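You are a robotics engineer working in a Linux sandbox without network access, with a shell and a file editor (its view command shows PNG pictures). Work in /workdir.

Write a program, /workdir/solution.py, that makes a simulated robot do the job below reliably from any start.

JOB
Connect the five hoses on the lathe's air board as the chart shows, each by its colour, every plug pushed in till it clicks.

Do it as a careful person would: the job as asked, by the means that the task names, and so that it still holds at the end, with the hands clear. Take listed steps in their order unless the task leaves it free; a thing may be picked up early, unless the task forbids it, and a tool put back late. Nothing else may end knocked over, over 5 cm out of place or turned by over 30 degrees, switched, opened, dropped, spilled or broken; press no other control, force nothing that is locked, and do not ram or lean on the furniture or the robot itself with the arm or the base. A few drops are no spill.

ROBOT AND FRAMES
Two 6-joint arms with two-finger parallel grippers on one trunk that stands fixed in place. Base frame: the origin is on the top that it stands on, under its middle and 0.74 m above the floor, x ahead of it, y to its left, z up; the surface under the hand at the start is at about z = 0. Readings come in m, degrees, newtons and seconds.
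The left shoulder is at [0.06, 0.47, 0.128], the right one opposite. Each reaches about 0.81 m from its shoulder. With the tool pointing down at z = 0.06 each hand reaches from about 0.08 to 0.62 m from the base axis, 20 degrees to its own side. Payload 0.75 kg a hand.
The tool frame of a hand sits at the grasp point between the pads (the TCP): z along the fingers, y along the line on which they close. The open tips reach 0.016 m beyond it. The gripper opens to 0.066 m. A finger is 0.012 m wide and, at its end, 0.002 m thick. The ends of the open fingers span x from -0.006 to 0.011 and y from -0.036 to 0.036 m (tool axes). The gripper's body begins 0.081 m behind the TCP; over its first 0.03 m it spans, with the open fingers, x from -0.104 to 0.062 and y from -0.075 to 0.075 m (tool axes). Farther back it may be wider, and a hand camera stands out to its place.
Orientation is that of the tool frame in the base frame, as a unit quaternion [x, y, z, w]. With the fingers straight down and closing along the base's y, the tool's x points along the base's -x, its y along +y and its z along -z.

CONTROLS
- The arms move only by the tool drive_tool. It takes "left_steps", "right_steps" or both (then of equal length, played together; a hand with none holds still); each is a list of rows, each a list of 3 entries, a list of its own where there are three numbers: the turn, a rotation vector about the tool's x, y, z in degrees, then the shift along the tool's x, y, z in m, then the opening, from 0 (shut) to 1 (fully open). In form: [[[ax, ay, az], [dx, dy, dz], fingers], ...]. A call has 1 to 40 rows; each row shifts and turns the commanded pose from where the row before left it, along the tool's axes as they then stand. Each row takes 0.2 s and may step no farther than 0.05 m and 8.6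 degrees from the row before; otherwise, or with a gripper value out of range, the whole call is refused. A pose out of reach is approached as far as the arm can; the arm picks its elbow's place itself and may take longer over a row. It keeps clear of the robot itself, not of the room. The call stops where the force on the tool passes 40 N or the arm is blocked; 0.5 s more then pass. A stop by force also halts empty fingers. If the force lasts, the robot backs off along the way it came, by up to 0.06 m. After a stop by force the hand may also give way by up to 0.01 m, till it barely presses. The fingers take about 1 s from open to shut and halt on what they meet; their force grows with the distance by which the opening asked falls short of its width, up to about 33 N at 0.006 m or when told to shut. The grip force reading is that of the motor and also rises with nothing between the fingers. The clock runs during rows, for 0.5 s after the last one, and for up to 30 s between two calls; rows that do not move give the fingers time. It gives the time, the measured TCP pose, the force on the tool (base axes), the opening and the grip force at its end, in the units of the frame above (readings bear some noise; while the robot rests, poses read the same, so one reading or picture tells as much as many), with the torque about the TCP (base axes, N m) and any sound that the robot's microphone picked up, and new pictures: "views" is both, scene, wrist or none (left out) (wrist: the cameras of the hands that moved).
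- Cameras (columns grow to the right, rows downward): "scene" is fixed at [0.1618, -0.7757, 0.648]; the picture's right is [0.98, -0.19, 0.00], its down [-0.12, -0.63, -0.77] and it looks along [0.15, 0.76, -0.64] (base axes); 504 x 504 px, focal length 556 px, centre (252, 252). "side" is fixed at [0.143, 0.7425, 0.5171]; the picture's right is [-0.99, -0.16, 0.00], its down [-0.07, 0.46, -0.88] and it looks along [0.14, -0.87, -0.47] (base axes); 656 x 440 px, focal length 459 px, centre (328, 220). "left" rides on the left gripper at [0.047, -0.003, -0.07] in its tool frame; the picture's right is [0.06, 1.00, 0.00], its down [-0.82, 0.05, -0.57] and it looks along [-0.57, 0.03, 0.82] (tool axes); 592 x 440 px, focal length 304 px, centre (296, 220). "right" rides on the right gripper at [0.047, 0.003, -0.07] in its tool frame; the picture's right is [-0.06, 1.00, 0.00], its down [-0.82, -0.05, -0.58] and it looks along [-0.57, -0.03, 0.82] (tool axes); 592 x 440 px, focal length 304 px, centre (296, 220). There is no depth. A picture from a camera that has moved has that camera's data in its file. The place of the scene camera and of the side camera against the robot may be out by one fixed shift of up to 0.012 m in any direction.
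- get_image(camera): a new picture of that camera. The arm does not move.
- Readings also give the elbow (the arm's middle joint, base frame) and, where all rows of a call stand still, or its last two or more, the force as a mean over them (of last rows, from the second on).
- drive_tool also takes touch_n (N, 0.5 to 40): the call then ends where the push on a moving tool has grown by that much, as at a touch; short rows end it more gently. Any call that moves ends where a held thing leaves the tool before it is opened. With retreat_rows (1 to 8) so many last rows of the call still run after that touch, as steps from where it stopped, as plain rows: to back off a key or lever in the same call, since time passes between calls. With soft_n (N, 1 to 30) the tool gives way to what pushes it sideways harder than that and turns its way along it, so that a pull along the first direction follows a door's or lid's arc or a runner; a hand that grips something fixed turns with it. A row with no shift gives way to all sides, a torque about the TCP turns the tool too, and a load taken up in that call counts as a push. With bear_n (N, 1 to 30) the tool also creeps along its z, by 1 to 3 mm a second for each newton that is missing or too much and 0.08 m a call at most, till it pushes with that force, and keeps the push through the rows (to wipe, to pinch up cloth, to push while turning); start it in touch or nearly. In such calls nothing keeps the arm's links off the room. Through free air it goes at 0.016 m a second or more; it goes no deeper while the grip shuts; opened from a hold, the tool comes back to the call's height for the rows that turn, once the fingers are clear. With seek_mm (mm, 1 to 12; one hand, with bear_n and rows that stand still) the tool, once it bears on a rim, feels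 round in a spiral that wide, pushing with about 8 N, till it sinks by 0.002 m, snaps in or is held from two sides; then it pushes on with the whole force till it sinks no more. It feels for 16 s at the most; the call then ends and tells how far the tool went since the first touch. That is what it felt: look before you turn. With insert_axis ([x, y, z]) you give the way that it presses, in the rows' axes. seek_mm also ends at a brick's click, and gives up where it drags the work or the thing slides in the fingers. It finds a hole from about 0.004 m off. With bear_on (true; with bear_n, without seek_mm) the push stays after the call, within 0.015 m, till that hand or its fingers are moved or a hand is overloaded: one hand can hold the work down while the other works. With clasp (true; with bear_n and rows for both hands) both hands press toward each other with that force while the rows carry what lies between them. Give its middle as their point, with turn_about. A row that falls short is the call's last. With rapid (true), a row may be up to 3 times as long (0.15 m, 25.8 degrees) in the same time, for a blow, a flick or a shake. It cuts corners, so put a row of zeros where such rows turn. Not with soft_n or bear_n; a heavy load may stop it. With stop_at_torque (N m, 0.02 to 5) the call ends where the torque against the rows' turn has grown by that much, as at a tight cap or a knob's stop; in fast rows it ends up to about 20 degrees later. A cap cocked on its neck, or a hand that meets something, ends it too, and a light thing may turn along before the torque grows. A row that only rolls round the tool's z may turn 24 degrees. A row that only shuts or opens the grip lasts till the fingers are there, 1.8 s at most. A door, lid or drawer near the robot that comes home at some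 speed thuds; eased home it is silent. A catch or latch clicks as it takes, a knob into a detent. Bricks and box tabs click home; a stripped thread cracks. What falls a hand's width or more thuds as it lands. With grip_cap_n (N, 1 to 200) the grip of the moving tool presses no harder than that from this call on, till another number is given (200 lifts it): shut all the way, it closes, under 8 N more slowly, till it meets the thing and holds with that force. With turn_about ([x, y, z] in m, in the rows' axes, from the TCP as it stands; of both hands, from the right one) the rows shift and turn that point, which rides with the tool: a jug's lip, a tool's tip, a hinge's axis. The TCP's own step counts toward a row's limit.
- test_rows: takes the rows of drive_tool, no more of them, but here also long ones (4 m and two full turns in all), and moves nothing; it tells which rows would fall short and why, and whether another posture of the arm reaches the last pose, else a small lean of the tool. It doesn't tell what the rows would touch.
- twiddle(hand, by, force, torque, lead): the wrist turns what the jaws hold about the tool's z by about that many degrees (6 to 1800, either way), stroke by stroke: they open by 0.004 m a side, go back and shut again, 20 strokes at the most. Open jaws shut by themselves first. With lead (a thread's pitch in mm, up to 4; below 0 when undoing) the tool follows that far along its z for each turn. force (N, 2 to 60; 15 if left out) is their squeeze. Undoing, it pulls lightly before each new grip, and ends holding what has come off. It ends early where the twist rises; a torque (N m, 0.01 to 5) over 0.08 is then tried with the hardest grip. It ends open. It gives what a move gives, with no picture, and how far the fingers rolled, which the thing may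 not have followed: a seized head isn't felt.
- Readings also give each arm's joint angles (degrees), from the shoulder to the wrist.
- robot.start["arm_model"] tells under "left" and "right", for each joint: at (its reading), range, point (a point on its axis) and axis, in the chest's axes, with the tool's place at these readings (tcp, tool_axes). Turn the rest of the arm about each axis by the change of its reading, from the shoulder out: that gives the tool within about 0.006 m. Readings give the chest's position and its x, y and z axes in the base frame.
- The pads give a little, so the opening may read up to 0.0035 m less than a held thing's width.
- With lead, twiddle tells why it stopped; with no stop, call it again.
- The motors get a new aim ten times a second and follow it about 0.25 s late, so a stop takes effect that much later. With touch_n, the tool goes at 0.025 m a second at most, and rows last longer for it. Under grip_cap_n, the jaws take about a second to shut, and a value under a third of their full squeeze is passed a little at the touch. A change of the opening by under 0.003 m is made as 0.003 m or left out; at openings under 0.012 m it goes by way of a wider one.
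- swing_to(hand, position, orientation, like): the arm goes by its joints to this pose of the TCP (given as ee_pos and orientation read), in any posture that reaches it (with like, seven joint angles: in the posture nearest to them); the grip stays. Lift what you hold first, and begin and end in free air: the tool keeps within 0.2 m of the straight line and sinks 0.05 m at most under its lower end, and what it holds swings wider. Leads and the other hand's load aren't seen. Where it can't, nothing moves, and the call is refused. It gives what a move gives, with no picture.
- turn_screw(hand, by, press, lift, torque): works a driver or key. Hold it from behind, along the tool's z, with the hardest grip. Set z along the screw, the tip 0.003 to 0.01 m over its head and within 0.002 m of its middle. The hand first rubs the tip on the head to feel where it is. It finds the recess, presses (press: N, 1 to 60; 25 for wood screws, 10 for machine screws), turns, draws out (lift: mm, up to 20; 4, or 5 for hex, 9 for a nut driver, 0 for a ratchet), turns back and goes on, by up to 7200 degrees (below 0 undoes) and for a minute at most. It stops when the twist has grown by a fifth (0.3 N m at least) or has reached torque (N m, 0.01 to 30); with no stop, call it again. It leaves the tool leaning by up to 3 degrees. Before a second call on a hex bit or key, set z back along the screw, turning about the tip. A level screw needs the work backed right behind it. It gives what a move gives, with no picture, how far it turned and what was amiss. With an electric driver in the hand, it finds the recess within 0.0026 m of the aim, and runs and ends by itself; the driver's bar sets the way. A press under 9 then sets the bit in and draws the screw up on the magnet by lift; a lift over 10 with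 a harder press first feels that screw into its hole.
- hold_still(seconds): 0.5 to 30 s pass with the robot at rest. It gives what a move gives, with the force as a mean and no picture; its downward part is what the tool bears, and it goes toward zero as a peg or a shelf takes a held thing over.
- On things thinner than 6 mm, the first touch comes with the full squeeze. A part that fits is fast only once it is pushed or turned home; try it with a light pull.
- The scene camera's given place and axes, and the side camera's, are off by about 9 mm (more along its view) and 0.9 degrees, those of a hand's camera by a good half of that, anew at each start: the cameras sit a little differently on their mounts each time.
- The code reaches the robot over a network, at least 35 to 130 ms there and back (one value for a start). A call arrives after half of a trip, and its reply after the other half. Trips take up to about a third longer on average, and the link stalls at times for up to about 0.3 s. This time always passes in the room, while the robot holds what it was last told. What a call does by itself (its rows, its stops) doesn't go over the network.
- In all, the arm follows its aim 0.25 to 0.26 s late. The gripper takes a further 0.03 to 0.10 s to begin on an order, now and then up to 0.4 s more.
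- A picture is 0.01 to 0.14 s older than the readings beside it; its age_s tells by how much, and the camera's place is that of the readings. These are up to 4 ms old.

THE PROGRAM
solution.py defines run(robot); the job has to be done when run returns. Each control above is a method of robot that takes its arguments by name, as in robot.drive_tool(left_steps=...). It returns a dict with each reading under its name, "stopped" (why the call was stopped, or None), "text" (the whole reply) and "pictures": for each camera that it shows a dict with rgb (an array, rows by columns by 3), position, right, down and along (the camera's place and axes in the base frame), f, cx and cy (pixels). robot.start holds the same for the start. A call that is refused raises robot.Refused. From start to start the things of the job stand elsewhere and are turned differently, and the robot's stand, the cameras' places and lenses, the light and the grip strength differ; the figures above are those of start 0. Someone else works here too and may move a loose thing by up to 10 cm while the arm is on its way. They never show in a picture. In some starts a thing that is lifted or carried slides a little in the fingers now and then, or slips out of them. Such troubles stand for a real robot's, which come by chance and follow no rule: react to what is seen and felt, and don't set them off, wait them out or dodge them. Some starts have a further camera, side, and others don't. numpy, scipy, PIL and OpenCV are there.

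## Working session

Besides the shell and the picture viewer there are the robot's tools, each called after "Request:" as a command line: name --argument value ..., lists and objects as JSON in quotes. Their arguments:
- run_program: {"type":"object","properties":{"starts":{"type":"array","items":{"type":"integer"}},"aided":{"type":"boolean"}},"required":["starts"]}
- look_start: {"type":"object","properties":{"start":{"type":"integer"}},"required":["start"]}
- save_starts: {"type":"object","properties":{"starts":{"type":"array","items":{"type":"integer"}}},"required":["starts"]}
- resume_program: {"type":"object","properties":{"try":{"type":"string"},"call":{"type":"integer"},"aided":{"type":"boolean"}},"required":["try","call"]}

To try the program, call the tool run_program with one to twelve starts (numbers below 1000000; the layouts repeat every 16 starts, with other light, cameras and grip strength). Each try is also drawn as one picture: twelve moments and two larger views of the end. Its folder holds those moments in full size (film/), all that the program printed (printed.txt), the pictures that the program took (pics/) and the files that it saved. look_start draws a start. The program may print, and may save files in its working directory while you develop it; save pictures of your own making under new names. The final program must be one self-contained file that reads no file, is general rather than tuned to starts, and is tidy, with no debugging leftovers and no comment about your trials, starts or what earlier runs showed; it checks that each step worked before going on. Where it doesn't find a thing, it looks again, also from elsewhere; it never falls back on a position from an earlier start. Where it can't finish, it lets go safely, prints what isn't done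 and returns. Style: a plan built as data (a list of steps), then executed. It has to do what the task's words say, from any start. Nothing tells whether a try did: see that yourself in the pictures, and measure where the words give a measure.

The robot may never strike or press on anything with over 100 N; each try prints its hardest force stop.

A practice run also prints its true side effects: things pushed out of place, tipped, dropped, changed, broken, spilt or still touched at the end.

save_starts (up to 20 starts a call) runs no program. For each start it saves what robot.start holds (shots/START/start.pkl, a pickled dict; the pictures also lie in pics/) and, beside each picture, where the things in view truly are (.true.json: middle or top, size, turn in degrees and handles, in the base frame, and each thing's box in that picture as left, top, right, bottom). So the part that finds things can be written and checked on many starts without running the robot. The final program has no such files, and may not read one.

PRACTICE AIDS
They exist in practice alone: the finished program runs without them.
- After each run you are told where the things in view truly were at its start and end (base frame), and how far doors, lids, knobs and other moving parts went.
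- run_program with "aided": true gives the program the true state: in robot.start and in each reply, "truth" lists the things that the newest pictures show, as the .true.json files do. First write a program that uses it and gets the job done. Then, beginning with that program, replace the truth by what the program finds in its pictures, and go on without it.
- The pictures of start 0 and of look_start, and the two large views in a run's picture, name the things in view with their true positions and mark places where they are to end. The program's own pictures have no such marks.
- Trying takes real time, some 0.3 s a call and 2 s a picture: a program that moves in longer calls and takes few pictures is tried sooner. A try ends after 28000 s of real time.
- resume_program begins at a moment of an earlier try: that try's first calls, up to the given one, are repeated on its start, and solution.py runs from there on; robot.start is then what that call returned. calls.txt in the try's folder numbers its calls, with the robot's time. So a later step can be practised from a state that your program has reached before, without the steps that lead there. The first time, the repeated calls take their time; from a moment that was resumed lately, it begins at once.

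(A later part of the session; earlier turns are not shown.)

```bash
cd /workdir && cat solution.py | sed -n 1,520p
```

```text
"""Connect the five air hoses to the lathe's air board.

The hand cameras find the board and the loose plugs. Each plug is taken by its sleeve, brought onto
its port's axis by looking at plug and port together, pushed till it clicks, and checked from above.
The steps for this are listed in PLANS, at the end. After each plan the bench is surveyed anew.

Lengths are in metres and angles in radians; poses are 4 x 4 matrices.
"""
import itertools
from dataclasses import dataclass, replace
from functools import cached_property

import cv2
import numpy as np
from scipy import ndimage
from scipy.spatial.transform import Rotation

DEG = np.pi / 180
X, Y, Z = np.eye(3)

# The chart: which two ports each hose joins, left port first.
CHART = {
    "blue": ("OUT", "SUPPLY"),
    "yellow": ("TEST", "GAUGE"),
    "white": ("VALVE", "P"),
    "red": ("A", "CLOSE"),
    "green": ("B", "OPEN"),
}

# The board in its own frame: x into the face, y to the left, z up from the bench.
PORT_Y = {"OUT": 0.290, "TEST": 0.210, "SUPPLY": 0.135, "GAUGE": 0.085, "VALVE": 0.035,
          "P": -0.035, "A": -0.085, "B": -0.135, "CLOSE": -0.220, "OPEN": -0.290}
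PORT_Z = 0.046
PORT_POINTS = {name: np.array([0, y, PORT_Z]) for name, y in PORT_Y.items()}
HEXAGON_RADIUS = 0.0104
HOLE_RADIUS = 0.0044

# A plug along its axis, from the sleeve's middle towards the tip.
SLEEVE_HALF, SLEEVE_RADIUS = 0.013, 0.0075
TIP, STEM_RADIUS = 0.025, 0.0035
FERRULE_RADIUS = 0.0044
HOSE_LENGTH, HOSE_RADIUS = 0.30, 0.0035
SEAT_DEPTH = 0.012  # how deep the stem goes into a port

# The gripper: its widest opening, and a fingertip's corner along the tool's z and x.
MAX_GAP = 0.066
FINGERTIP, FINGERTIP_EDGE = 0.016, 0.008


class Setback(Exception):
    """A step did not work out; the plan is made anew."""


# ---------------------------------------------------------------- geometry

def unit(v):
    return v / np.linalg.norm(v, axis=-1, keepdims=True)


def wrap(angle):
    return (angle + np.pi) % (2 * np.pi) - np.pi


def turn(vector):
    return cv2.Rodrigues(np.asarray(vector, float))[0]


def turn_vector(rotation):
    return Rotation.from_matrix(rotation).as_rotvec()


def turn_onto(a, b):
    """The smallest rotation that takes unit vector a to unit vector b."""
    axis = np.cross(a, b)
    sine = np.linalg.norm(axis)
    return turn(axis / max(sine, 1e-12) * np.arctan2(sine, a @ b))


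def make_pose(position, rotation):
    pose = np.eye(4)
    pose[:3, :3], pose[:3, 3] = rotation, position
    return pose


def shifted(pose, shift):
    return make_pose(pose[:3, 3] + shift, pose[:3, :3])


def apply(pose, points):
    return np.asarray(points) @ pose[:3, :3].T + pose[:3, 3]


def heading(yaw):
    return np.array([np.cos(yaw), np.sin(yaw), 0.0])


def attitude(yaw, tilt, lean=0.0):
    """Tool orientation: fingers down, tilted towards `yaw`, leaning about that direction."""
    return turn(Z * yaw) @ turn(X * lean) @ turn(Y * (np.pi - tilt))


def attitude_angles(rotation):
    """The yaw, tilt and lean of a tool orientation."""
    yaw, lean, pitch = Rotation.from_matrix(rotation @ turn(-Y * np.pi)).as_euler("ZXY")
    return np.array([yaw, -pitch, lean])


# ---------------------------------------------------------------- arms

class Arm:
    """One arm: its kinematics, the pose last commanded and the play of its joints."""

    # Half the angle by which each joint's aim can move before the joint follows.
    PLAY = np.array([0.10, 0.75, 0.38, 0.12, 0.15, 0.10]) * DEG
    STIFFNESS = np.array([180.0, 200.0, 330.0, 75.0, 200.0, 20.0])  # N m / rad
    # Points of the hand, and how far each has to stay from the middle of the arm's foot.
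    HAND = np.array([[-0.082, 0, -0.119, 0.132], [0.016, 0, -0.135, 0.16],
                     [0, 0.032, -0.05, 0.152], [0, -0.032, -0.05, 0.152]])

    def __init__(self, name, start):
        self.name = name
        self.side = 1 if name == "left" else -1
        model = start["arm_model"][name]
        points = np.array(model["point"])
        self.shoulder = points[1] + start["chest position"]
        upper = points[3] - points[1]
        self.lengths = np.linalg.norm([upper, points[5] - points[3], model["tcp"] - points[5]], axis=1)
        self.crook = np.arctan2(np.hypot(*upper[:2]), upper[2]) - model["at"][1] * DEG
        self.limits = np.delete(model["range"], 2, axis=0) * DEG
        self.read(start)
        self.aim = self.pose
        self.sag = np.zeros(6)
        self.opening = MAX_GAP

    def read(self, reply):
        rotation = Rotation.from_quat(reply[self.name + "_orientation"]).as_matrix()
        self.pose = make_pose(reply[self.name + "_ee_pos"], rotation)
        self.gap = reply[self.name + "_finger_gap"]
        self.force = np.array(reply.get(self.name + "_mean force", reply[self.name + "_force"]))

    def joints(self, pose):
        """Joint angles for a pose, elbow up and wrist bent down; a far pose stretches the arm."""
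        upper, fore, hand = self.lengths
        wrist = pose[:3, 3] - hand * pose[:3, 2] - self.shoulder
        span = min(np.linalg.norm(wrist), upper + fore)
        bend = np.arccos(np.clip((span ** 2 - upper ** 2 - fore ** 2) / (2 * upper * fore), -1, 1))
        lift = np.arctan2(np.hypot(*wrist[:2]), wrist[2]) \
            - np.arctan2(fore * np.sin(bend), upper + fore * np.cos(bend))
        azimuth = np.arctan2(wrist[1], wrist[0])
        w = (turn(Z * azimuth) @ turn(Y * (lift + bend))).T @ pose[:3, :3]
        return np.array([azimuth, lift - self.crook, bend + self.crook, np.arctan2(w[1, 2], w[0, 2]),
                         np.arccos(np.clip(w[2, 2], -1, 1)), np.arctan2(w[2, 1], -w[2, 0])])

    def forward(self, q):
        """The tool pose at these joint angles."""
        upper, fore, hand = self.lengths
        base = turn(Z * q[0])
        forearm = base @ turn(Y * (q[1] + q[2]))
        tool = forearm @ turn(Z * q[3]) @ turn(Y * q[4]) @ turn(Z * q[5])
        elbow = self.shoulder + upper * (base @ turn(Y * (q[1] + self.crook)))[:, 2]
        return make_pose(elbow + fore * forearm[:, 2] + hand * tool[:, 2], tool)

    def margin(self, pose):
        """The angle by which a pose keeps off joint limits, a stretched elbow and a straight wrist."""
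        q = self.joints(pose)
        return min((q - self.limits[:, 0]).min(), (self.limits[:, 1] - q).min(),
                   q[2] - self.crook - 20 * DEG, q[4] - 12 * DEG)

    def foot_room(self, pose):
        """The distance by which a pose keeps the hand off the arm's own foot."""
        foot = np.r_[self.shoulder[:2], 0.03]
        return np.min(np.linalg.norm(apply(pose, self.HAND[:, :3]) - foot, axis=1) - self.HAND[:, 3])

    def angles(self, pose):
        """Yaw, tilt and lean of a pose, the yaw unwrapped as this arm's wrist takes it."""
        angles = attitude_angles(pose[:3, :3])
        q = self.joints(pose)
        about = q[0] - q[5]
        angles[0] = about + wrap(angles[0] - about)
        return angles

    def line(self, start, end, stride):
        """Poses from start to end, one for each row of the drive."""
        a, b = self.angles(start), self.angles(end)
        shift = end[:3, 3] - start[:3, 3]
        count = int(np.ceil(max(np.linalg.norm(shift) / stride, np.linalg.norm(b - a) / (7 * DEG), 0.5)))
        return [make_pose(start[:3, 3] + shift * t, attitude(*(a + (b - a) * t)))
                for t in np.arange(1, count + 1) / count]

    def aims(self, goals, stride):
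        """Poses to command so that the tool, in spite of the play, passes through the goals."""
        path = [self.pose]
        for goal in goals:
            path += self.line(path[-1], goal, stride)
        q = np.array([self.joints(pose) for pose in path])
        q[1:] = np.clip(q[1:], self.limits[:, 0] + 2 * DEG, self.limits[:, 1] - 2 * DEG)
        lead = np.clip(wrap(self.joints(self.aim) - q[0]) - self.sag, -self.PLAY, self.PLAY)
        aims = []
        for i in range(1, len(q)):
            step = wrap(q[i] - q[i - 1])
            lead = np.where(np.abs(step) > 0.02 * DEG, np.sign(step) * self.PLAY, lead)
            if i == 1 and stride < 0.02:
                aims.append(self.forward(q[0] + self.sag + lead))
            aims.append(self.forward(q[i] + self.sag + lead))
        return aims

    def pushing_aim(self, pose, way, force):
        """The pose to command so that the tool, going along `way` and held up at a pose, exerts a force."""
        q = self.joints(pose)
        levers = np.array([(self.forward(q + 1e-4 * e) - pose)[:3, 3] for e in np.eye(6)]) / 1e-4
        onward = np.sign(wrap(self.joints(shifted(pose, 0.002 * way)) - q)) * self.PLAY
        return self.forward(q + self.sag + onward + levers @ force / self.STIFFNESS)

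    def rows(self, aims):
        """The drive's rows that take the commanded pose through these aims."""
        rows = []
        for aim in aims:
            spin = turn_vector(self.aim[:3, :3].T @ aim[:3, :3])
            shift = aim[:3, 3] - self.aim[:3, 3]
            count = int(max(np.linalg.norm(spin) / (8.5 * DEG), np.linalg.norm(shift) / 0.049)) + 1
            for i in range(count):
                axes = self.aim[:3, :3] @ turn(spin * i / count)
                rows.append([(spin / count / DEG).tolist(), (axes.T @ shift / count).tolist(), self.fingers()])
            self.aim = aim
        return rows

    def fingers(self):
        return float(np.clip(self.opening / MAX_GAP, 0, 1))

    def learn_sag(self, last_step):
        """After a free move, update where the middle of each joint's play lies."""
        lead = wrap(self.joints(self.aim) - self.joints(self.pose))
        self.sag = np.where(np.abs(last_step) > 0.12 * DEG, lead - np.sign(last_step) * self.PLAY,
                            np.clip(self.sag, lead - self.PLAY, lead + self.PLAY))


class Drive:
    """Moves the arms and keeps their readings and latest pictures."""

    def __init__(self, robot):
        self.robot = robot
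        self.arms = [Arm(name, robot.start) for name in ("left", "right")]
        self.pictures = dict(robot.start["pictures"])
        self.clicked = False  # whether a click was heard since this was last cleared

    def read(self, reply):
        self.pictures.update(reply["pictures"])
        self.clicked |= any(word in str(reply.get("heard")) for word in ("snap", "click"))
        for arm in self.arms:
            arm.read(reply)

    def send(self, rows, look):
        """Play rows ({arm: rows}); returns why the robot stopped short, if it did."""
        count = max(map(len, rows.values()))
        for first in range(0, count, 40):
            last = min(first + 40, count)
            steps = {arm.name + "_steps": (own + [self.rest(arm)] * count)[first:last]
                     for arm, own in rows.items()}
            reply = self.robot.drive_tool(**steps, views="wrist" if look and last == count else "none")
            self.read(reply)
            trouble = reply["stopped"] or next((key for key in reply if "out of reach" in key), None)
            if trouble:
                for arm in rows:
                    arm.aim, arm.sag = arm.pose, np.zeros(6)
                    if look and (reply["stopped"] or last < count):
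                        self.pictures.update(self.robot.get_image(camera=arm.name)["pictures"])
                return trouble
        return None

    @staticmethod
    def rest(arm):
        return [[0, 0, 0], [0, 0, 0], arm.fingers()]

    def move(self, routes, stride=0.04, look=True, free=True):
        """Take arms through their goals ({arm: poses}); `free` says that nothing is touched."""
        rows, before = {}, {}
        for arm, goals in routes.items():
            path = [arm.pose] + arm.line(([arm.pose] + goals)[-2], goals[-1], stride)
            before[arm] = arm.joints(path[max(0, len(path) - 4)])
            rows[arm] = arm.rows(arm.aims(goals, stride)) + [self.rest(arm)] * look
        trouble = self.send(rows, look)
        if free and not trouble:
            for arm in routes:
                arm.learn_sag(wrap(arm.joints(arm.pose) - before[arm]))
        return trouble

    def reaches(self, arm, goals):
        """Whether an arm can pass through these goals without meeting a limit or the robot itself."""
        path = [arm.aim]
        for goal in goals:
            path += arm.line(path[-1], goal, 1.0)[::-4][::-1]
        steps = [np.linalg.inv(a) @ b for a, b in zip(path, path[1:])]
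        rows = [[(turn_vector(step[:3, :3]) / DEG).tolist(), step[:3, 3].tolist(), 0.6] for step in steps]
        try:
            return "fall short" not in self.robot.test_rows(**{arm.name + "_steps": rows})["text"]
        except self.robot.Refused:
            return False

    def wait(self, seconds):
        self.read(self.robot.hold_still(seconds=seconds))

    def grip(self, arm, opening, look=False):
        arm.opening = opening
        return self.send({arm: [self.rest(arm)]}, look)

    def push(self, arm, pose, way, force):
        """Go along `way` to a pose and exert a force there; a strong one is held for a steady reading."""
        hold = [self.rest(arm)] * 3 * bool(force @ way > 12)
        return self.send({arm: arm.rows([arm.pushing_aim(pose, way, force)]) + hold}, False)

    def relax(self, arm, look=False):
        """Stop pushing: aim at where the arm is."""
        aim = arm.forward(arm.joints(arm.pose) + arm.sag)
        return self.send({arm: arm.rows(arm.line(arm.aim, aim, 0.006)) + [self.rest(arm)] * look}, look)


# ---------------------------------------------------------------- pictures

BENCH_TINT = np.array([0.883, 1.0, 0.891], np.float32)  # its paint in neutral light


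def ramp(value, low, high):
    """0 at `low`, 1 at `high` and beyond."""
    return np.clip((value - low) / (high - low), 0, 1)


def camera_pose(picture):
    return make_pose(picture["position"], np.array([picture[key] for key in ("right", "down", "along")]).T)


class View:
    """A picture in balanced colours (the bench has brightness 1) with its camera's pose."""

    def __init__(self, picture, pose, gain=1.0, shaded=False):
        self.colour = cv2.GaussianBlur(picture["rgb"].astype(np.float32), (0, 0), 0.7) * np.float32(gain)
        self.focal = picture["f"]
        self.centre = np.array([picture["cx"], picture["cy"]]) - 0.5
        self.pose = pose
        self.shaded = shaded  # in the hand's shadow, where white looks dark and brownish

    @property
    def eye(self):
        return self.pose[:3, 3]

    @cached_property
    def likeness(self):
        """For each hose colour, how much each pixel looks like it. Brass counts as yellow."""
        bright = self.colour.max(axis=2)
        r, g, b = np.moveaxis(self.colour, 2, 0) / (bright + 0.08)
        if self.shaded:
            white = ramp(bright, 0.15, 0.28) * ramp(np.maximum(g, b) - r, 0.08, 0.03) * ramp(r - b, 0.42, 0.3)
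        else:
            grey = ramp(np.maximum(np.abs(r - b) / 2, np.abs(g - (r + b) / 2)), 0.085, 0.05)
            white = grey * ramp(bright, 0.5, 0.8)
        return {"red": ramp(r - np.maximum(g, b), 0.15, 0.35),
                "blue": ramp(b - np.maximum(r, g), 0.12, 0.28),
                "green": ramp(g - np.maximum(r, b), 0.17, 0.28),
                "yellow": ramp(np.minimum(r, 1.15 * g) - b, 0.12, 0.36) * ramp(r - g, -0.1, 0),
                "white": np.maximum(white, ramp(self.colour.min(axis=2), 1.25, 1.45))}

    def project(self, points, pose=None):
        pose = self.pose if pose is None else pose
        local = (points - pose[:3, 3]) @ pose[:3, :3]
        return local[..., :2] / np.maximum(local[..., 2:], 1e-3) * self.focal + self.centre

    def sample(self, layer, points):
        """A layer's values where a 2D array of points shows; zero outside the picture."""
        return cv2.remap(layer, self.project(points).astype(np.float32), None, cv2.INTER_LINEAR)

    def on_level(self, height):
        """For each pixel, the point at which its ray meets a level plane, and that point's depth."""
        rows, columns = np.indices(self.colour.shape[:2])
        flat = (np.dstack([columns, rows]) - self.centre) / self.focal
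        rays = np.dstack([flat, np.ones(rows.shape)]) @ self.pose[:3, :3].T
        depth = (height - self.eye[2]) / np.minimum(rays[..., 2], -1e-3)
        return self.eye + rays * depth[..., None], depth


def bench_gain(views):
    """The channel gains that give the bench its own tint and a brightness of 1."""
    pixels = []
    for view in views:
        points, _ = view.on_level(0)
        near = (np.abs(points[..., 0] - 0.2) < 0.1) & (np.abs(points[..., 1]) < 0.35)
        pixels.append(view.colour[near])
    pixels = np.concatenate(pixels)
    lit = pixels[pixels[:, 1] > 0.6 * np.percentile(pixels[:, 1], 80)]
    return BENCH_TINT / np.median(lit / lit[:, 1:2], axis=0) / np.median(lit[:, 1])


def fingertip_pixels(views):
    """The ends of the open fingers: of what is dark in every view, the points highest in the picture."""
    dark = np.max([view.colour.max(axis=2) for view in views], axis=0) < 0.55
    labels, _ = ndimage.label(ndimage.binary_opening(dark))
    middle = dark.shape[1] // 2
    tips = []
    for columns in (slice(middle // 4, middle), slice(middle, -middle // 4)):
        part = labels[:, columns]
        if not part.any():
            raise Setback("a hand camera does not show its fingers")
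        finger = np.argwhere(part == np.bincount(part[part > 0]).argmax())
        top = finger[finger[:, 0] <= finger[:, 0].min() + 1].mean(axis=0)
        tips.append([top[1] + columns.start, top[0]])
    return np.array(tips)


def hexagons(view, board, centre, half_size, step, plugged=False):
    """Port hexagons around a point of the board's face, as (match, point in the board's frame).

    Of a plugged port only the part above and beside the sleeve is compared.
    """
    def grid(halves):
        return np.meshgrid(*(np.arange(-round(h / step), round(h / step) + 1) * step for h in halves))

    reach = 1.3 * HEXAGON_RADIUS
    y, z = grid([reach, reach])
    flats = np.maximum(np.abs(y), np.abs(y) / 2 + np.abs(z) * np.sqrt(0.75)) - HEXAGON_RADIUS * np.sqrt(0.75)
    pattern = ramp(flats, step, -step) * ramp(np.hypot(y, z) - HOLE_RADIUS, -step, step)
    beside_sleeve = (z > -0.003) & (np.hypot(y, np.maximum(z, 0)) > SLEEVE_RADIUS + 0.0005)
    weight = 1.0 * beside_sleeve if plugged else np.ones(y.shape)
    weight /= weight.sum()
    pattern -= np.sum(weight * pattern)
    pattern *= weight / np.sqrt(np.sum(weight * pattern ** 2))

    y, z = grid(np.add(half_size, reach))
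    points = centre + np.dstack([0 * y, y, z])
    colour = view.sample(view.colour, apply(board, points))
    yellow = np.maximum(colour[..., :2].min(axis=2) - colour[..., 2], 0)
    variance = cv2.filter2D(yellow ** 2, -1, weight) - cv2.filter2D(yellow, -1, weight) ** 2
    match = cv2.filter2D(yellow, -1, pattern) / np.sqrt(variance + 0.02 ** 2)
    peaks = (match == ndimage.maximum_filter(match, len(pattern))) & (match > (0.45 if plugged else 0.65))
    margin = len(pattern) // 2
    found = []
    for row, column in np.argwhere(peaks[margin:-margin, margin:-margin]) + margin:
        near = match[row - 1:row + 2, column - 1:column + 2]
        offset = [(a - c) / (2 * (a - 2 * b + c) - 1e-9) for a, b, c in (near[1], near[:, 1])]
        found.append((match[row, column], points[row, column] + np.r_[0, offset] * step))
    return sorted(found, key=lambda item: -item[0])


# ---------------------------------------------------------------- plugs in pictures

GOOD_MATCH = 0.42  # of a plug's outline
OPEN_MATCH = 0.78  # of a hexagon that no plug hides


@dataclass(eq=False)
class Plug:
    colour: str
    centre: np.ndarray  # the middle of the sleeve
    axis: np.ndarray  # towards the tip
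    match: float = 0.0

    @property
    def tip(self):
        return self.centre + TIP * self.axis

    @property
    def yaw(self):
        return np.arctan2(self.axis[1], self.axis[0])

    @property
    def frame(self):
        across = unit(np.cross(Z, self.axis))
        return np.array([self.axis, across, np.cross(self.axis, across)]).T

    def moved(self, pose):
        return Plug(self.colour, apply(pose, self.centre), pose[:3, :3] @ self.axis, self.match)


def plug_outline(tip_nearer):
    """Points of a plug's outline: station, radius, angle from the camera's side, outward way, is brass.

    The outward way is along the axis for a rim (1 or -1) and 0 for a flank.
    """
    def flanks(first, last, count, radius, brass):
        return [(s, radius, side * 90, 0, brass) for s in np.linspace(first, last, count) for side in (-1, 1)]

    def rim(station, radius, angles, way, brass):
        return [(station, radius, side * angle, way, brass) for angle in angles for side in (-1, 1)]

    near = 1 if tip_nearer else -1
    rows = flanks(-0.011, 0.011, 8, SLEEVE_RADIUS, False) \
        + rim(-near * SLEEVE_HALF, SLEEVE_RADIUS - 0.0003, (8, 24, 40, 56, 72), -near, False) \
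        + rim(near * SLEEVE_HALF, SLEEVE_RADIUS - 0.0003, (105, 120, 135), near, False) \
        + rim(TIP, 0.85 * STEM_RADIUS, (160, 120) if tip_nearer else (20, 60), 1, True)
    if tip_nearer:
        rows += flanks(0.015, 0.021, 3, STEM_RADIUS, True) + rim(SLEEVE_HALF, STEM_RADIUS, (20, 60), -1, True)
    else:
        rows += flanks(-0.019, -0.017, 2, FERRULE_RADIUS, True) \
            + rim(-SLEEVE_HALF, FERRULE_RADIUS, (15, 45, 75), 1, True)
    station, radius, angle, way, brass = np.array(rows).T
    return station[:, None], radius[:, None], angle[:, None] * DEG, way[:, None], brass > 0


def plug_match(view, colour, centres, axes):
    """How well plugs at these places (all facing the camera alike) agree with the picture, from 0 to 1."""
    station, radius, angle, way, brass = plug_outline(np.mean(np.sum((view.eye - centres) * axes, axis=1)) > 0)
    centres, axes = centres[:, None], axes[:, None]
    side = unit(np.cross(axes, view.eye - centres))
    up = np.cross(side, axes)
    radial = np.cos(angle) * up + np.sin(angle) * side
    points = centres + station * axes + radius * radial
    rays = points - view.eye
    across = unit(np.cross(np.where(way == 0, axes, np.cross(axes, radial)), rays))
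    across *= np.sign(np.sum(across * np.where(way == 0, radial, way * axes), axis=2, keepdims=True))
    pixel = across * np.linalg.norm(rays, axis=2, keepdims=True) / view.focal
    inside, outside = view.sample(view.colour, points - 1.3 * pixel), view.sample(view.colour, points + 1.3 * pixel)
    contrast = np.linalg.norm(inside - outside, axis=2) / (np.linalg.norm(inside + outside, axis=2) + 0.6)
    deep = points - pixel - 0.001 * across
    own = np.where(brass, view.sample(view.likeness["yellow"], deep), view.sample(view.likeness[colour], deep))
    beyond = np.where(brass, 0, view.sample(view.likeness[colour], points + pixel + 0.0012 * across))
    return np.mean(own * (1 - 0.6 * beyond) * (0.15 + 0.85 * contrast / (contrast + 0.08)), axis=1)


def fit_plug(view, guess, spread, frame=np.eye(3), rounds=9, count=140):
    """Search around a guess for the plug that best agrees with the picture.

    `spread` gives the likely errors: three shifts and three turns along the axes of `frame`.
    """
```

```bash
cd /workdir && cat solution.py | sed -n 520,1060p
```

```text
    """
    def place(trials):
        steps = trials * spread
        turned = Rotation.from_rotvec(steps[:, 3:] @ frame.T).apply(guess.axis)
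        return guess.centre + steps[:, :3] @ frame.T, turned

    random = np.random.default_rng(0)
    mean, covariance = np.zeros(6), np.eye(6) * 1.5
    for _ in range(rounds):
        trials = random.multivariate_normal(mean, covariance, count)
        merit = plug_match(view, guess.colour, *place(trials)) - 0.004 * np.sum(trials ** 2, axis=1)
        best = trials[np.argsort(-merit)[:count // 8]]
        mean, covariance = best.mean(axis=0), 0.25 * covariance + 0.9 * np.cov(best.T)
    centres, axes = place(mean[None])
    return Plug(guess.colour, centres[0], axes[0], plug_match(view, guess.colour, centres, axes)[0])


def lying_plugs(view, colour, allowed):
    """Plugs of a colour that lie on the bench, within the pixels that are allowed."""
    points, depth = view.on_level(SLEEVE_RADIUS)
    mask = ndimage.binary_closing(view.likeness[colour] > 0.5, iterations=1)
    half_width = cv2.distanceTransform(mask.astype(np.uint8), cv2.DIST_L2, 5) * depth / view.focal
    half_width = cv2.GaussianBlur(half_width, (0, 0), 1.5)
    bulges = (half_width == ndimage.maximum_filter(half_width, 9)) & allowed \
        & (half_width > 1.35 * HOSE_RADIUS) & (half_width < 2 * SLEEVE_RADIUS)
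    axes = np.array([heading(yaw) for yaw in np.arange(0, 360, 12) * DEG])
    plugs = []
    for centre in points[bulges][np.argsort(-half_width[bulges])[:8]]:
        if any(np.linalg.norm(centre - plug.centre) < 0.02 for plug in plugs):
            continue
        fits = []
        for nearer in (True, False):
            ways = axes[(axes @ (view.eye - centre) > 0) == nearer]
            slid = (centre + np.arange(-3, 4)[:, None, None] * 0.003 * ways).reshape(-1, 3)
            ways = np.tile(ways, (7, 1))
            beyond = view.sample(view.likeness[colour], (slid + 0.036 * ways)[None])[0]
            matches = plug_match(view, colour, slid, ways) * (1 - 0.4 * beyond)
            fits.append(Plug(colour, slid[matches.argmax()], ways[matches.argmax()], matches.max()))
        fits = [refit_lying(view, fit) for fit in fits if fit.match > 0.2]
        for fit in fits:
            fit.match -= 0.15 * (1 - hose_behind(view, fit))
        plugs += sorted((fit for fit in fits if fit.match > GOOD_MATCH), key=lambda fit: -fit.match)[:1]
    return plugs


def hose_behind(view, plug):
    """From 1, if a hose of the plug's colour leaves its tail, to -1, if one seems to leave its tip."""
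    stations = np.array([[-1], [1]]) * np.linspace(0.031, 0.040, 4)
    behind, ahead = view.sample(view.likeness[plug.colour], plug.centre + stations[..., None] * plug.axis)
    return behind.mean() - ahead.mean()


def refit_lying(view, guess):
    """Fit a plug that lies on the bench or on another hose."""
    return fit_plug(view, guess, np.array([0.003, 0.002, 0.0025, 0, 3 * DEG, 7 * DEG]), guess.frame)


def seated_plug(view, board, port, colour):
    """How deep a plug is in a port, measured from that port's own hexagon, and how well it matches."""
    found = hexagons(view, board, PORT_POINTS[port], (0.004, 0.004), 0.0004, plugged=True)
    mouth = board @ make_pose(found[0][1] if found else PORT_POINTS[port], np.eye(3))
    guess = Plug(colour, (0.009 - TIP) * X, X).moved(mouth)
    plug = fit_plug(view, guess, np.array([0.003, 0.0005, 0.0002, 0, 1 * DEG, 2 * DEG]), guess.frame, rounds=12)
    return apply(np.linalg.inv(mouth), plug.centre)[0] + TIP, plug.match


# ---------------------------------------------------------------- calibration

def nudge(step):
    """The pose given by three shifts and three turns."""
    return make_pose(step[:3], turn(step[3:]))


class Calibration:
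    """A Kalman filter over the board's pose and, for each arm, its joints' and its camera's errors.

    The last six entries are the error of the one picture that is being taken in.
    """

    BOARD, PICTURE = slice(0, 3), slice(27, 33)
    PICTURE_SPREAD = np.array([0.0006] * 3 + [0.25 * DEG] * 3)

    def __init__(self, arms, pictures):
        arm_spread = [*np.array([0.7, 1.0, 1.0, 2.5, 2.5, 2.5]) * DEG, 0.005, 0.005, 0.005, *[0.6 * DEG] * 3]
        self.state = np.zeros(33)
        self.covariance = np.diag(np.r_[0.05, 0.08, 4 * DEG, arm_spread, arm_spread, self.PICTURE_SPREAD] ** 2)
        self.first = {arm: 3 + 12 * i for i, arm in enumerate(arms)}
        self.mounts = {arm: np.linalg.inv(arm.pose) @ camera_pose(pictures[arm.name]) for arm in arms}

    def board(self, state=None):
        x, y, yaw = (self.state if state is None else state)[self.BOARD]
        return make_pose([x, y, 0], turn(Z * yaw))

    def port(self, name):
        return apply(self.board(), PORT_POINTS[name])

    def own(self, arm, state=None):
        """An arm's joint errors and its camera's error."""
        return (self.state if state is None else state)[self.first[arm]:][:12].reshape(2, 6)

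    def mount(self, arm, state=None):
        """The camera's pose in the tool frame."""
        return self.mounts[arm] @ nudge(self.own(arm, state)[1])

    def tool(self, arm, state=None):
        """Where the tool truly is."""
        return arm.forward(arm.joints(arm.pose) + self.own(arm, state)[0])

    def reading(self, arm, pose):
        """What the arm reads when its tool is truly at a pose."""
        return arm.forward(arm.joints(pose) - self.own(arm)[0])

    def tool_in_picture(self, arm, state=None):
        return self.tool(arm, state) @ nudge((self.state if state is None else state)[self.PICTURE])

    def camera(self, arm, state=None):
        return self.tool_in_picture(arm, state) @ self.mount(arm, state)

    def new_picture(self):
        self.state[self.PICTURE] = 0
        self.covariance[self.PICTURE] = self.covariance[:, self.PICTURE] = 0
        self.covariance[self.PICTURE, self.PICTURE] = np.diag(self.PICTURE_SPREAD ** 2)

    @staticmethod
    def linearised(predict, state):
        value = predict(state).ravel()
        return value, np.array([predict(state + 1e-5 * e).ravel() - value for e in np.eye(len(state))]).T / 1e-5

    def update(self, predict, pixels, noise):
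        """Take in pixels that `predict` works out from a state."""
        state, noise = self.state, np.diag(np.repeat(noise, 2) ** 2)
        for _ in range(3):
            value, slope = self.linearised(predict, state)
            gain = np.linalg.solve(slope @ self.covariance @ slope.T + noise, slope @ self.covariance).T
            state = self.state + gain @ (np.ravel(pixels) - value + slope @ (state - self.state))
        self.state = state
        self.covariance = self.covariance - gain @ slope @ self.covariance
        self.covariance = (self.covariance + self.covariance.T) / 2

    def take_fingertips(self, arm, views):
        """Correct a camera's mount by where the open fingers show in it."""
        tips = np.array([[FINGERTIP_EDGE, side * (arm.gap / 2 + 0.001), FINGERTIP] for side in (-1, 1)])
        self.update(lambda state: views[0].project(tips, self.mount(arm, state)), fingertip_pixels(views), [1, 1])

    def take_ports(self, arm, view, found, needed, plugged):
        """Match hexagons to ports, take in the largest set that agrees, and return those ports' names."""
        if len(found) < needed:
            return []
        names = np.array(list(PORT_POINTS))
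        noise = np.array([0.4 + 12 * max(0, 0.88 - match) for match, _ in found])
        ports = np.array(list(PORT_POINTS.values()))
        pixels = view.project(apply(self.board(), [point for _, point in found]))

        def predict(state):
            return view.project(apply(self.board(state), ports), self.camera(arm, state))

        value, slope = self.linearised(predict, self.state)
        value, spread = value.reshape(-1, 2), slope @ self.covariance @ slope.T

        def cost(pairs):
            rows = [2 * port + i for _, port in pairs for i in (0, 1)]
            miss = np.ravel([pixels[hexagon] - value[port] for hexagon, port in pairs])
            scatter = np.diag([noise[hexagon] ** 2 for hexagon, _ in pairs for _ in (0, 1)])
            return miss @ np.linalg.solve(spread[np.ix_(rows, rows)] + scatter, miss) - 20 * len(pairs)

        ahead = (apply(self.board(), ports) - view.eye) @ view.pose[:3, 2] > 0.04
        showing = np.flatnonzero(ahead & ~np.isin(names, list(plugged)))
        likely = [pair for pair in itertools.product(range(len(found)), showing) if cost([pair]) < 0]
        best = []
        for seed in likely:
            pairs = [seed]
            while True:
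                grown = min((pairs + [pair] for pair in likely if all(pair[0] != h and pair[1] != p for h, p in pairs)),
                            key=cost, default=pairs)
                if cost(grown) >= cost(pairs):
                    break
                pairs = grown
            best = min(best, pairs, key=cost) if best else pairs
        if len(best) < needed:
            return []
        hexagon, port = np.array(best).T
        self.update(lambda state: predict(state)[port], pixels[hexagon], noise[hexagon])
        view.pose = self.camera(arm)
        return list(names[port])


# ---------------------------------------------------------------- the bench

# Upright parts of the robot: x, y, radius, height.
POSTS = [(0.0, 0.0, 0.05, 1.0)] + [(0.06, y, radius, height) for y in (-0.47, 0.47)
                                   for radius, height in ((0.11, 0.025), (0.075, 0.2))]
# The board's blocks, the fittings on them and the chart, as two corners in the board's frame.
BLOCKS = np.array([[[-0.002, -0.33, 0], [0.2, 0.33, 0.091]],
                   [[0.005, -0.33, 0], [0.2, 0.33, 0.14]],
                   [[0.11, -0.4, 0], [0.4, 0.4, 0.5]]])


def gripper_points(opening):
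    """Points on the gripper's outline, in the tool frame."""
    half = opening / 2
    corners = [(-0.004, 0.008, half + 0.002, 0.016), (-0.012, 0.016, half + 0.014, -0.015),
               (-0.018, 0.022, half + 0.020, -0.035), (-0.024, 0.028, half + 0.028, -0.058),
               (-0.020, 0.025, 0.077, -0.072), (-0.020, 0.025, 0.077, -0.105), (0.040, 0.062, 0.012, -0.075),
               (-0.104, -0.075, 0.022, -0.085), (-0.125, -0.075, 0.022, -0.125), (-0.035, 0.035, 0.035, -0.16)]
    return np.array([(x, side * y, z) for low, high, y, z in corners for x in (low, high) for side in (-1, 1)])


class Bench:
    """What lies on the bench and what stands on it, as seen in some views."""

    CELL = 0.0025
    GRID = np.dstack(np.meshgrid(np.arange(-0.06, 0.6, CELL), np.arange(-0.6, 0.6, CELL), HOSE_RADIUS))

    def __init__(self, board, plugged):
        self.board = board
        self.seats = np.array([apply(board, PORT_POINTS[name] - X * back)
                               for name in plugged for back in (0.015, 0.035, 0.055)]).reshape(-1, 3)
        self.plugs = []
        self.hoses = {colour: np.empty((0, 3)) for colour in CHART}

    def clearance(self, points):
        """Each point's distance from the board, the plugs in it and the robot's posts."""
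        local = apply(np.linalg.inv(self.board), points)
        distances = [np.max(np.maximum(low - local, local - high), axis=-1) for low, high in BLOCKS]
        distances += [np.maximum(np.hypot(points[..., 0] - x, points[..., 1] - y) - radius, points[..., 2] - height)
                      for x, y, radius, height in POSTS]
        return np.min(distances, axis=0)

    def fits(self, pose, opening):
        """Whether there is room for the gripper at a pose."""
        points = apply(pose, gripper_points(opening))
        seats = np.linalg.norm(points[:, None] - self.seats, axis=2).min(initial=1)
        return self.clearance(points).min() > 0.004 and seats > 0.016 and points[4:, 2].min() > 0.008

    def is_free(self, view, points):
        """Whether points of the bench are near enough to be seen well and not on the board or the robot."""
        return (self.clearance(points) > 0.001) & (points[..., 0] > -0.06) \
            & (points[..., 0] < self.board[0, 3] + 0.07) & (np.linalg.norm(points - view.eye, axis=-1) < 0.55)

    def take_in(self, view):
        """Add the hoses and loose plugs that show in a view; of a plug seen twice, the better fit is kept."""
        free = self.is_free(view, self.GRID)
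        for colour in CHART:
            cells = ndimage.binary_opening(view.sample(view.likeness[colour], self.GRID) > 0.55, np.ones((2, 2)))
            cells &= ~ndimage.maximum_filter(ndimage.minimum_filter(cells, 13), 21)
            self.hoses[colour] = np.concatenate([self.hoses[colour], self.GRID[cells & free]])
        allowed = self.is_free(view, view.on_level(SLEEVE_RADIUS)[0])
        seats = unit(self.seats - view.eye)
        for colour in CHART:
            self.plugs += [plug for plug in lying_plugs(view, colour, allowed)
                           if np.all(seats @ unit(plug.centre - view.eye) < np.cos(3 * DEG))]
        self.plugs.sort(key=lambda plug: -plug.match)
        self.plugs = [plug for i, plug in enumerate(self.plugs) if not any(
            better.colour == plug.colour and np.linalg.norm(better.centre - plug.centre) < 0.04
            for better in self.plugs[:i])]

    def loose(self, colour):
        return [plug for plug in self.plugs if plug.colour == colour][:2]

    def room(self, plug, reach=0.011):
        """How far from a plug's axis the nearest other thing lies, within `reach` of its middle."""
        room = 0.03
        for colour, points in self.hoses.items():
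            along, across, _ = np.abs((points - plug.centre) @ plug.frame).T
            itself = across < (0.016 if colour == plug.colour else 0.008 * (colour == "yellow") * (along > 0.007))
            near = np.sort(across[(along < reach) & ~itself])
            room = min([room, *near[3:4]])
        return room


# ---------------------------------------------------------------- choosing what to do

HELD_AT = np.array([0.0, 0.0, 0.012])  # where the sleeve is held, in the tool frame
TILTS = np.array([20, 12, 28, 35]) * DEG
LEANS = np.array([0, 10, -10, 20, -20, 28, -28]) * DEG
SHIFT_TILTS = np.array([0, -15, -30, 15, 40]) * DEG
SHIFT_LEANS = np.r_[LEANS, 35 * DEG, -35 * DEG]
LOOK_DISTANCE = 0.032  # from a plug's tip to its port when both are looked at
LOOP_REACH = 0.18  # how far a connected hose stands out from the board
LAY_YAWS = np.arange(-60, 61, 7.5) * DEG
COLOUR_OF = {port: colour for colour, ports in CHART.items() for port in ports}


@dataclass(eq=False)
class Task:
    """A port, the arm that serves it, and how that arm takes and holds the plug."""
    arm: Arm
    port: str
    plug: Plug = None  # where the plug lies; None if it is in the port
    tilt: float = TILTS[0]
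    lean: float = 0.0
    port_lean: float = 0.0
    lay_yaw: float = None  # the way in which a first end's hose is laid out behind it
    only_shift: bool = False  # the plug is just moved to where it can be taken properly
    cost: float = 0.0
    held: Plug = None  # the plug in the tool frame

    @property
    def colour(self):
        return COLOUR_OF[self.port]


def other_port(port):
    return next(name for name in CHART[COLOUR_OF[port]] if name != port)


def grasp_pose(plug, tilt, lean):
    rotation = attitude(plug.yaw, tilt, lean)
    return make_pose(plug.centre - 0.002 * plug.axis - rotation @ HELD_AT, rotation)


def hover_pose(bench, task):
    """Where to look at a plug from before taking it: steeply from above, if there is room for that."""
    steep = shifted(grasp_pose(task.plug, task.tilt - 18 * DEG, task.lean), 0.085 * Z)
    if strain(task.arm, [steep]) < 0.5 and bench.fits(steep, 0.045):
        return steep
    plain = grasp_pose(task.plug, task.tilt, task.lean)
    return shifted(plain, -0.085 * plain[:3, 2])


def lifting_route(board, tool):
    """Up from the bench and clear of the board."""
    rise = max(0.02, 0.095 - tool[2, 3]) * Z
    return [shifted(tool, rise / 2), shifted(tool, rise + min(0, board[0, 3] - 0.1 - tool[0, 3]) * X)]


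def as_grasped(colour, tilt):
    """Where a plug is expected in the tool frame after a grasp at this tilt."""
    axis = attitude(0, tilt).T @ X
    return Plug(colour, HELD_AT + 0.002 * axis, axis)


def port_pose(board, port, held, lean, distance):
    """The tool pose that has a held plug on a port's axis, its tip at a distance from the face."""
    rotation = attitude(0, TILTS[0], lean)
    rotation = turn_onto(rotation @ held.axis, X) @ rotation
    return board @ make_pose(PORT_POINTS[port] - distance * X - rotation @ held.tip, rotation)


def hanging_pose(board, port, tilt, yaw):
    """The tool pose, high before a port, in which the hose hangs free behind its plug."""
    return board @ make_pose(PORT_Y[port] * Y - 0.21 * heading(yaw) + 0.32 * Z, attitude(yaw, min(tilt, TILTS[0])))


def arrival_pose(board, task):
    """The tool pose, a little above and before the port, to which a plug is carried."""
    return shifted(port_pose(board, task.port, as_grasped("", task.tilt), task.port_lean, 0.065), 0.04 * Z)


def outline(bench, task):
    """The poses that a task on a lying plug passes through."""
    hover, grasp = hover_pose(bench, task), grasp_pose(task.plug, task.tilt, task.lean)
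    poses = [shifted(hover, 0.06 * Z), hover, shifted(grasp, 0.028 * Z), shifted(grasp, -0.004 * Z)]
    if task.only_shift:
        return poses
    poses += lifting_route(bench.board, grasp)
    if task.lay_yaw is not None:
        poses.append(hanging_pose(bench.board, task.port, task.tilt, task.lay_yaw))
    return poses + [arrival_pose(bench.board, task)]


def strain(arm, poses):
    """A cost for working near the limits of an arm; infinite beyond them."""
    margin, room = min(map(arm.margin, poses)), min(map(arm.foot_room, poses))
    if margin < 3 * DEG or room < -0.008:
        return np.inf
    return ramp(margin, 20 * DEG, 0) ** 2 + 3 * ramp(room, 0.025, -0.008) ** 2


def grasp_cost(bench, arm, plug, tilt, lean):
    """A cost for a strained or slanted grasp; infinite where the hand has no room."""
    pose = grasp_pose(plug, tilt, lean)
    if not bench.fits(pose, 0.028):
        return np.inf
    return strain(arm, [pose, shifted(pose, 0.09 * Z)]) + (lean / (20 * DEG)) ** 2 + abs(tilt - TILTS[0]) / (25 * DEG)


def port_task(board, arm, port, tilt=TILTS[0]):
    """How an arm best serves a port."""
    def cost(lean):
        seated, before = (port_pose(board, port, as_grasped("", tilt), lean, distance)
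                          for distance in (-SEAT_DEPTH, LOOK_DISTANCE))
        return strain(arm, [seated, shifted(before, 0.06 * Z)]) + 0.5 * (lean / (20 * DEG)) ** 2

    lean = min(LEANS[:5], key=cost)
    stretch = ramp(np.linalg.norm((apply(board, PORT_POINTS[port]) - arm.shoulder)[:2]), 0.56, 0.72)
    return Task(arm, port, tilt=tilt, port_lean=lean, cost=cost(lean) + 7 * stretch ** 2)


def cheapest(tasks):
    return min((task for task in tasks if task.cost < np.inf), key=lambda task: task.cost, default=None)


def ways_to_connect(bench, arms, plug, port, second_end):
    """Tasks that take a lying plug to a port; a second end should bend its hose into a plain U."""
    for arm, tilt in itertools.product(arms, TILTS):
        task = port_task(bench.board, arm, port, tilt)
        seated = port_pose(bench.board, port, as_grasped("", tilt), task.port_lean, 0)
        for lean in LEANS if task.cost < np.inf else []:
            cost = task.cost + grasp_cost(bench, arm, plug, tilt, lean)
            if second_end and cost < np.inf:
                swing = arm.angles(seated)[0] - arm.angles(grasp_pose(plug, tilt, lean))[0]
                clockwise = plug.yaw % (2 * np.pi) + swing < np.pi
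                cost += 2.5 * (clockwise != (PORT_Y[port] > PORT_Y[other_port(port)]))
            yield replace(task, plug=plug, lean=lean, cost=cost)


def ways_to_shift(bench, arms, plug, port):
    """Tasks that take a plug in whatever way there is room for, to lay it down in the open."""
    for arm, tilt, lean in itertools.product(arms, SHIFT_TILTS, SHIFT_LEANS):
        cost = 3 + grasp_cost(bench, arm, plug, tilt, lean) - 0.7 * abs(tilt - TILTS[0]) / (25 * DEG)
        yield Task(arm, port, plug, tilt, lean, only_shift=True, cost=cost)


def laying_costs(bench, arms, port):
    """For each way of laying a hose out from a port, how hard its other end will be to connect."""
    costs = []
    for yaw in LAY_YAWS:
        way = -heading(yaw)
        end = Plug(COLOUR_OF[port], PORT_Y[port] * Y + (HOSE_LENGTH + 0.045) * way, way).moved(bench.board)
        end.centre[2] = SLEEVE_RADIUS
        task = cheapest(ways_to_connect(bench, arms, end, other_port(port), True))
        costs.append(min(task.cost if task else 6, 6) + 0.5 * (bench.room(end, 0.025) < 0.025))
    return ndimage.gaussian_filter1d(costs, 1.2, mode="nearest") + (LAY_YAWS / (45 * DEG)) ** 2


def plan_laying(bench, arms, port, tasks, history):
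    """Give each task on a first end its way of laying the hose out, and add the cost of that."""
    costs = laying_costs(bench, arms, port)
    for old in history:
        if old.port == port and old.lay_yaw is not None:
            costs += 0.7 * (np.abs(LAY_YAWS - old.lay_yaw) < 10 * DEG)
    poses = [hanging_pose(bench.board, port, TILTS[0], yaw) for yaw in LAY_YAWS]
    strains = {arm: [min(strain(arm, [pose]), 5) for pose in poses] for arm in arms}
    for task in tasks:
        if task.only_shift:
            task.cost += costs.min()
        else:
            own = costs + strains[task.arm]
            task.lay_yaw, task.cost = LAY_YAWS[own.argmin()], task.cost + own.min()


def covered(bench, plug, colours):
    """Whether a plug lies under the loop that one of these hoses makes once it is connected."""
    x, y, _ = apply(np.linalg.inv(bench.board), plug.centre)
    return x > -LOOP_REACH and any(PORT_Y[CHART[colour][1]] - 0.03 < y < PORT_Y[CHART[colour][0]] + 0.03
                                   for colour in colours if colour != plug.colour)


def order_cost(bench, colour, looped):
    """Hoses that would end under the others' loops go first, and so do those near the board."""
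    def buried(hose, colours):
        return sum(covered(bench, plug, colours) for plug in bench.loose(hose)) ** 2

    from_board = bench.board[0, 3] - np.mean([plug.centre[0] for plug in bench.loose(colour)])
    return 12 * min(from_board, LOOP_REACH) - 1.5 * buried(colour, CHART) \
        + sum(buried(other, looped | {colour}) for other in CHART.keys() - looped - {colour})


def lying_cost(bench, plug, looped):
    """A cost for a plug that is hard to get at or was not seen well."""
    return 2 * ramp(bench.room(plug), 0.02, 0.008) + (bench.room(plug, 0.035) < SLEEVE_RADIUS) \
        + 3 * ramp(plug.match, 0.58, GOOD_MATCH) + 3 * covered(bench, plug, looped)


def repeat_cost(task, old):
    """A cost for trying again what has been tried on the same hose."""
    if task.plug is None or old.plug is None:
        return 8 * (task.plug is old.plug)
    same_place = np.linalg.norm(task.plug.centre - old.plug.centre) < 0.02
    same_grasp = (task.arm, task.tilt, task.lean) == (old.arm, old.tilt, old.lean)
    return same_place * (4 + 2 * same_grasp) + (task.only_shift and old.only_shift)


def tasks_for(bench, arms, port, plugged, looped, history):
    """All ways to get on with a port whose hose is not yet in both its ports.

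    A hose that is in one port is finished first. If its loose end cannot be taken,
    the other end is drawn out again so that the hose can be laid out anew.
    """
    second_end = other_port(port) in plugged
    tasks = []
    if port in plugged:
        tasks = [replace(task, cost=task.cost - 14) for task in (port_task(bench.board, arm, port) for arm in arms)]
    else:
        for plug in bench.loose(COLOUR_OF[port]):
            ways = list(ways_to_connect(bench, arms, plug, port, second_end))
            if not second_end:
                ways += ways_to_shift(bench, arms, plug, port)
            cost = lying_cost(bench, plug, looped) + (-30 if second_end else order_cost(bench, plug.colour, looped))
            tasks += [replace(task, cost=task.cost + cost) for task in ways]
    tasks = [task for task in tasks if task.cost < np.inf]
    if tasks and not second_end:
        plan_laying(bench, arms, port, tasks, history)
    for task in tasks:
        task.cost += sum(repeat_cost(task, old) for old in history if old.colour == task.colour)
    return tasks


def ranked_tasks(bench, arms, plugged, history):
    """Everything that could be done next, the best first."""
    looped = {colour for colour, ports in CHART.items() if plugged.issuperset(ports)}
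    return sorted((task for port in PORT_Y if COLOUR_OF[port] not in looped
                   for task in tasks_for(bench, arms, port, plugged, looped, history)), key=lambda task: task.cost)


# ---------------------------------------------------------------- doing it

TRAVEL_HEIGHT = 0.21
SLEEVE_GAPS = (0.0115, 0.016)  # what the opening reads with a sleeve in the fingers
HOME_DEPTHS = (0.0093, 0.0114)  # seen less deep than the first, a stem is not latched; deeper than the second, it is
FORCE_LIMIT = 36  # newtons as read, the joints' friction included
FIRM, GENTLE = 36, 14  # the most newtons for a stem that is in its hole, and for one that may be on the rim
FEED, FEED_STIFFNESS = 0.00125, 2300  # a step of a push, and the newtons that a metre of lag is turned into
RIM = -0.0005  # the depth at which a tip is seen to meet a port's face
# Where to aim next, beside the seen place, after each touch on a port's rim.
AIM_OFFSETS = np.array([[0, 0, 0.3], [0, 1.3, 0], [0, -1.3, 0], [0, 0, 1.3], [0, 0, -1.3], [0, 0, 0]]) / 1000


class Job:
    """The steps of the job, and what is known so far."""

    def __init__(self, robot):
        self.drive = Drive(robot)
        self.arms = self.drive.arms
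        self.calibration = Calibration(self.arms, self.drive.pictures)
        self.gains = {}
        self.plugged = set()
        self.clicked = set()  # ports whose plug was heard to click
        self.secure = set()  # ports whose plug was seen home, with nothing carried since
        self.history = []  # the tasks that have been begun
        self.search_lanes = itertools.cycle([(0.15, 0.36), (0.19, 0.31), (0.13, 0.4)])
        self.bench = None

    @property
    def board(self):
        return self.calibration.board()

    def tool(self, arm):
        return self.calibration.tool(arm)
```

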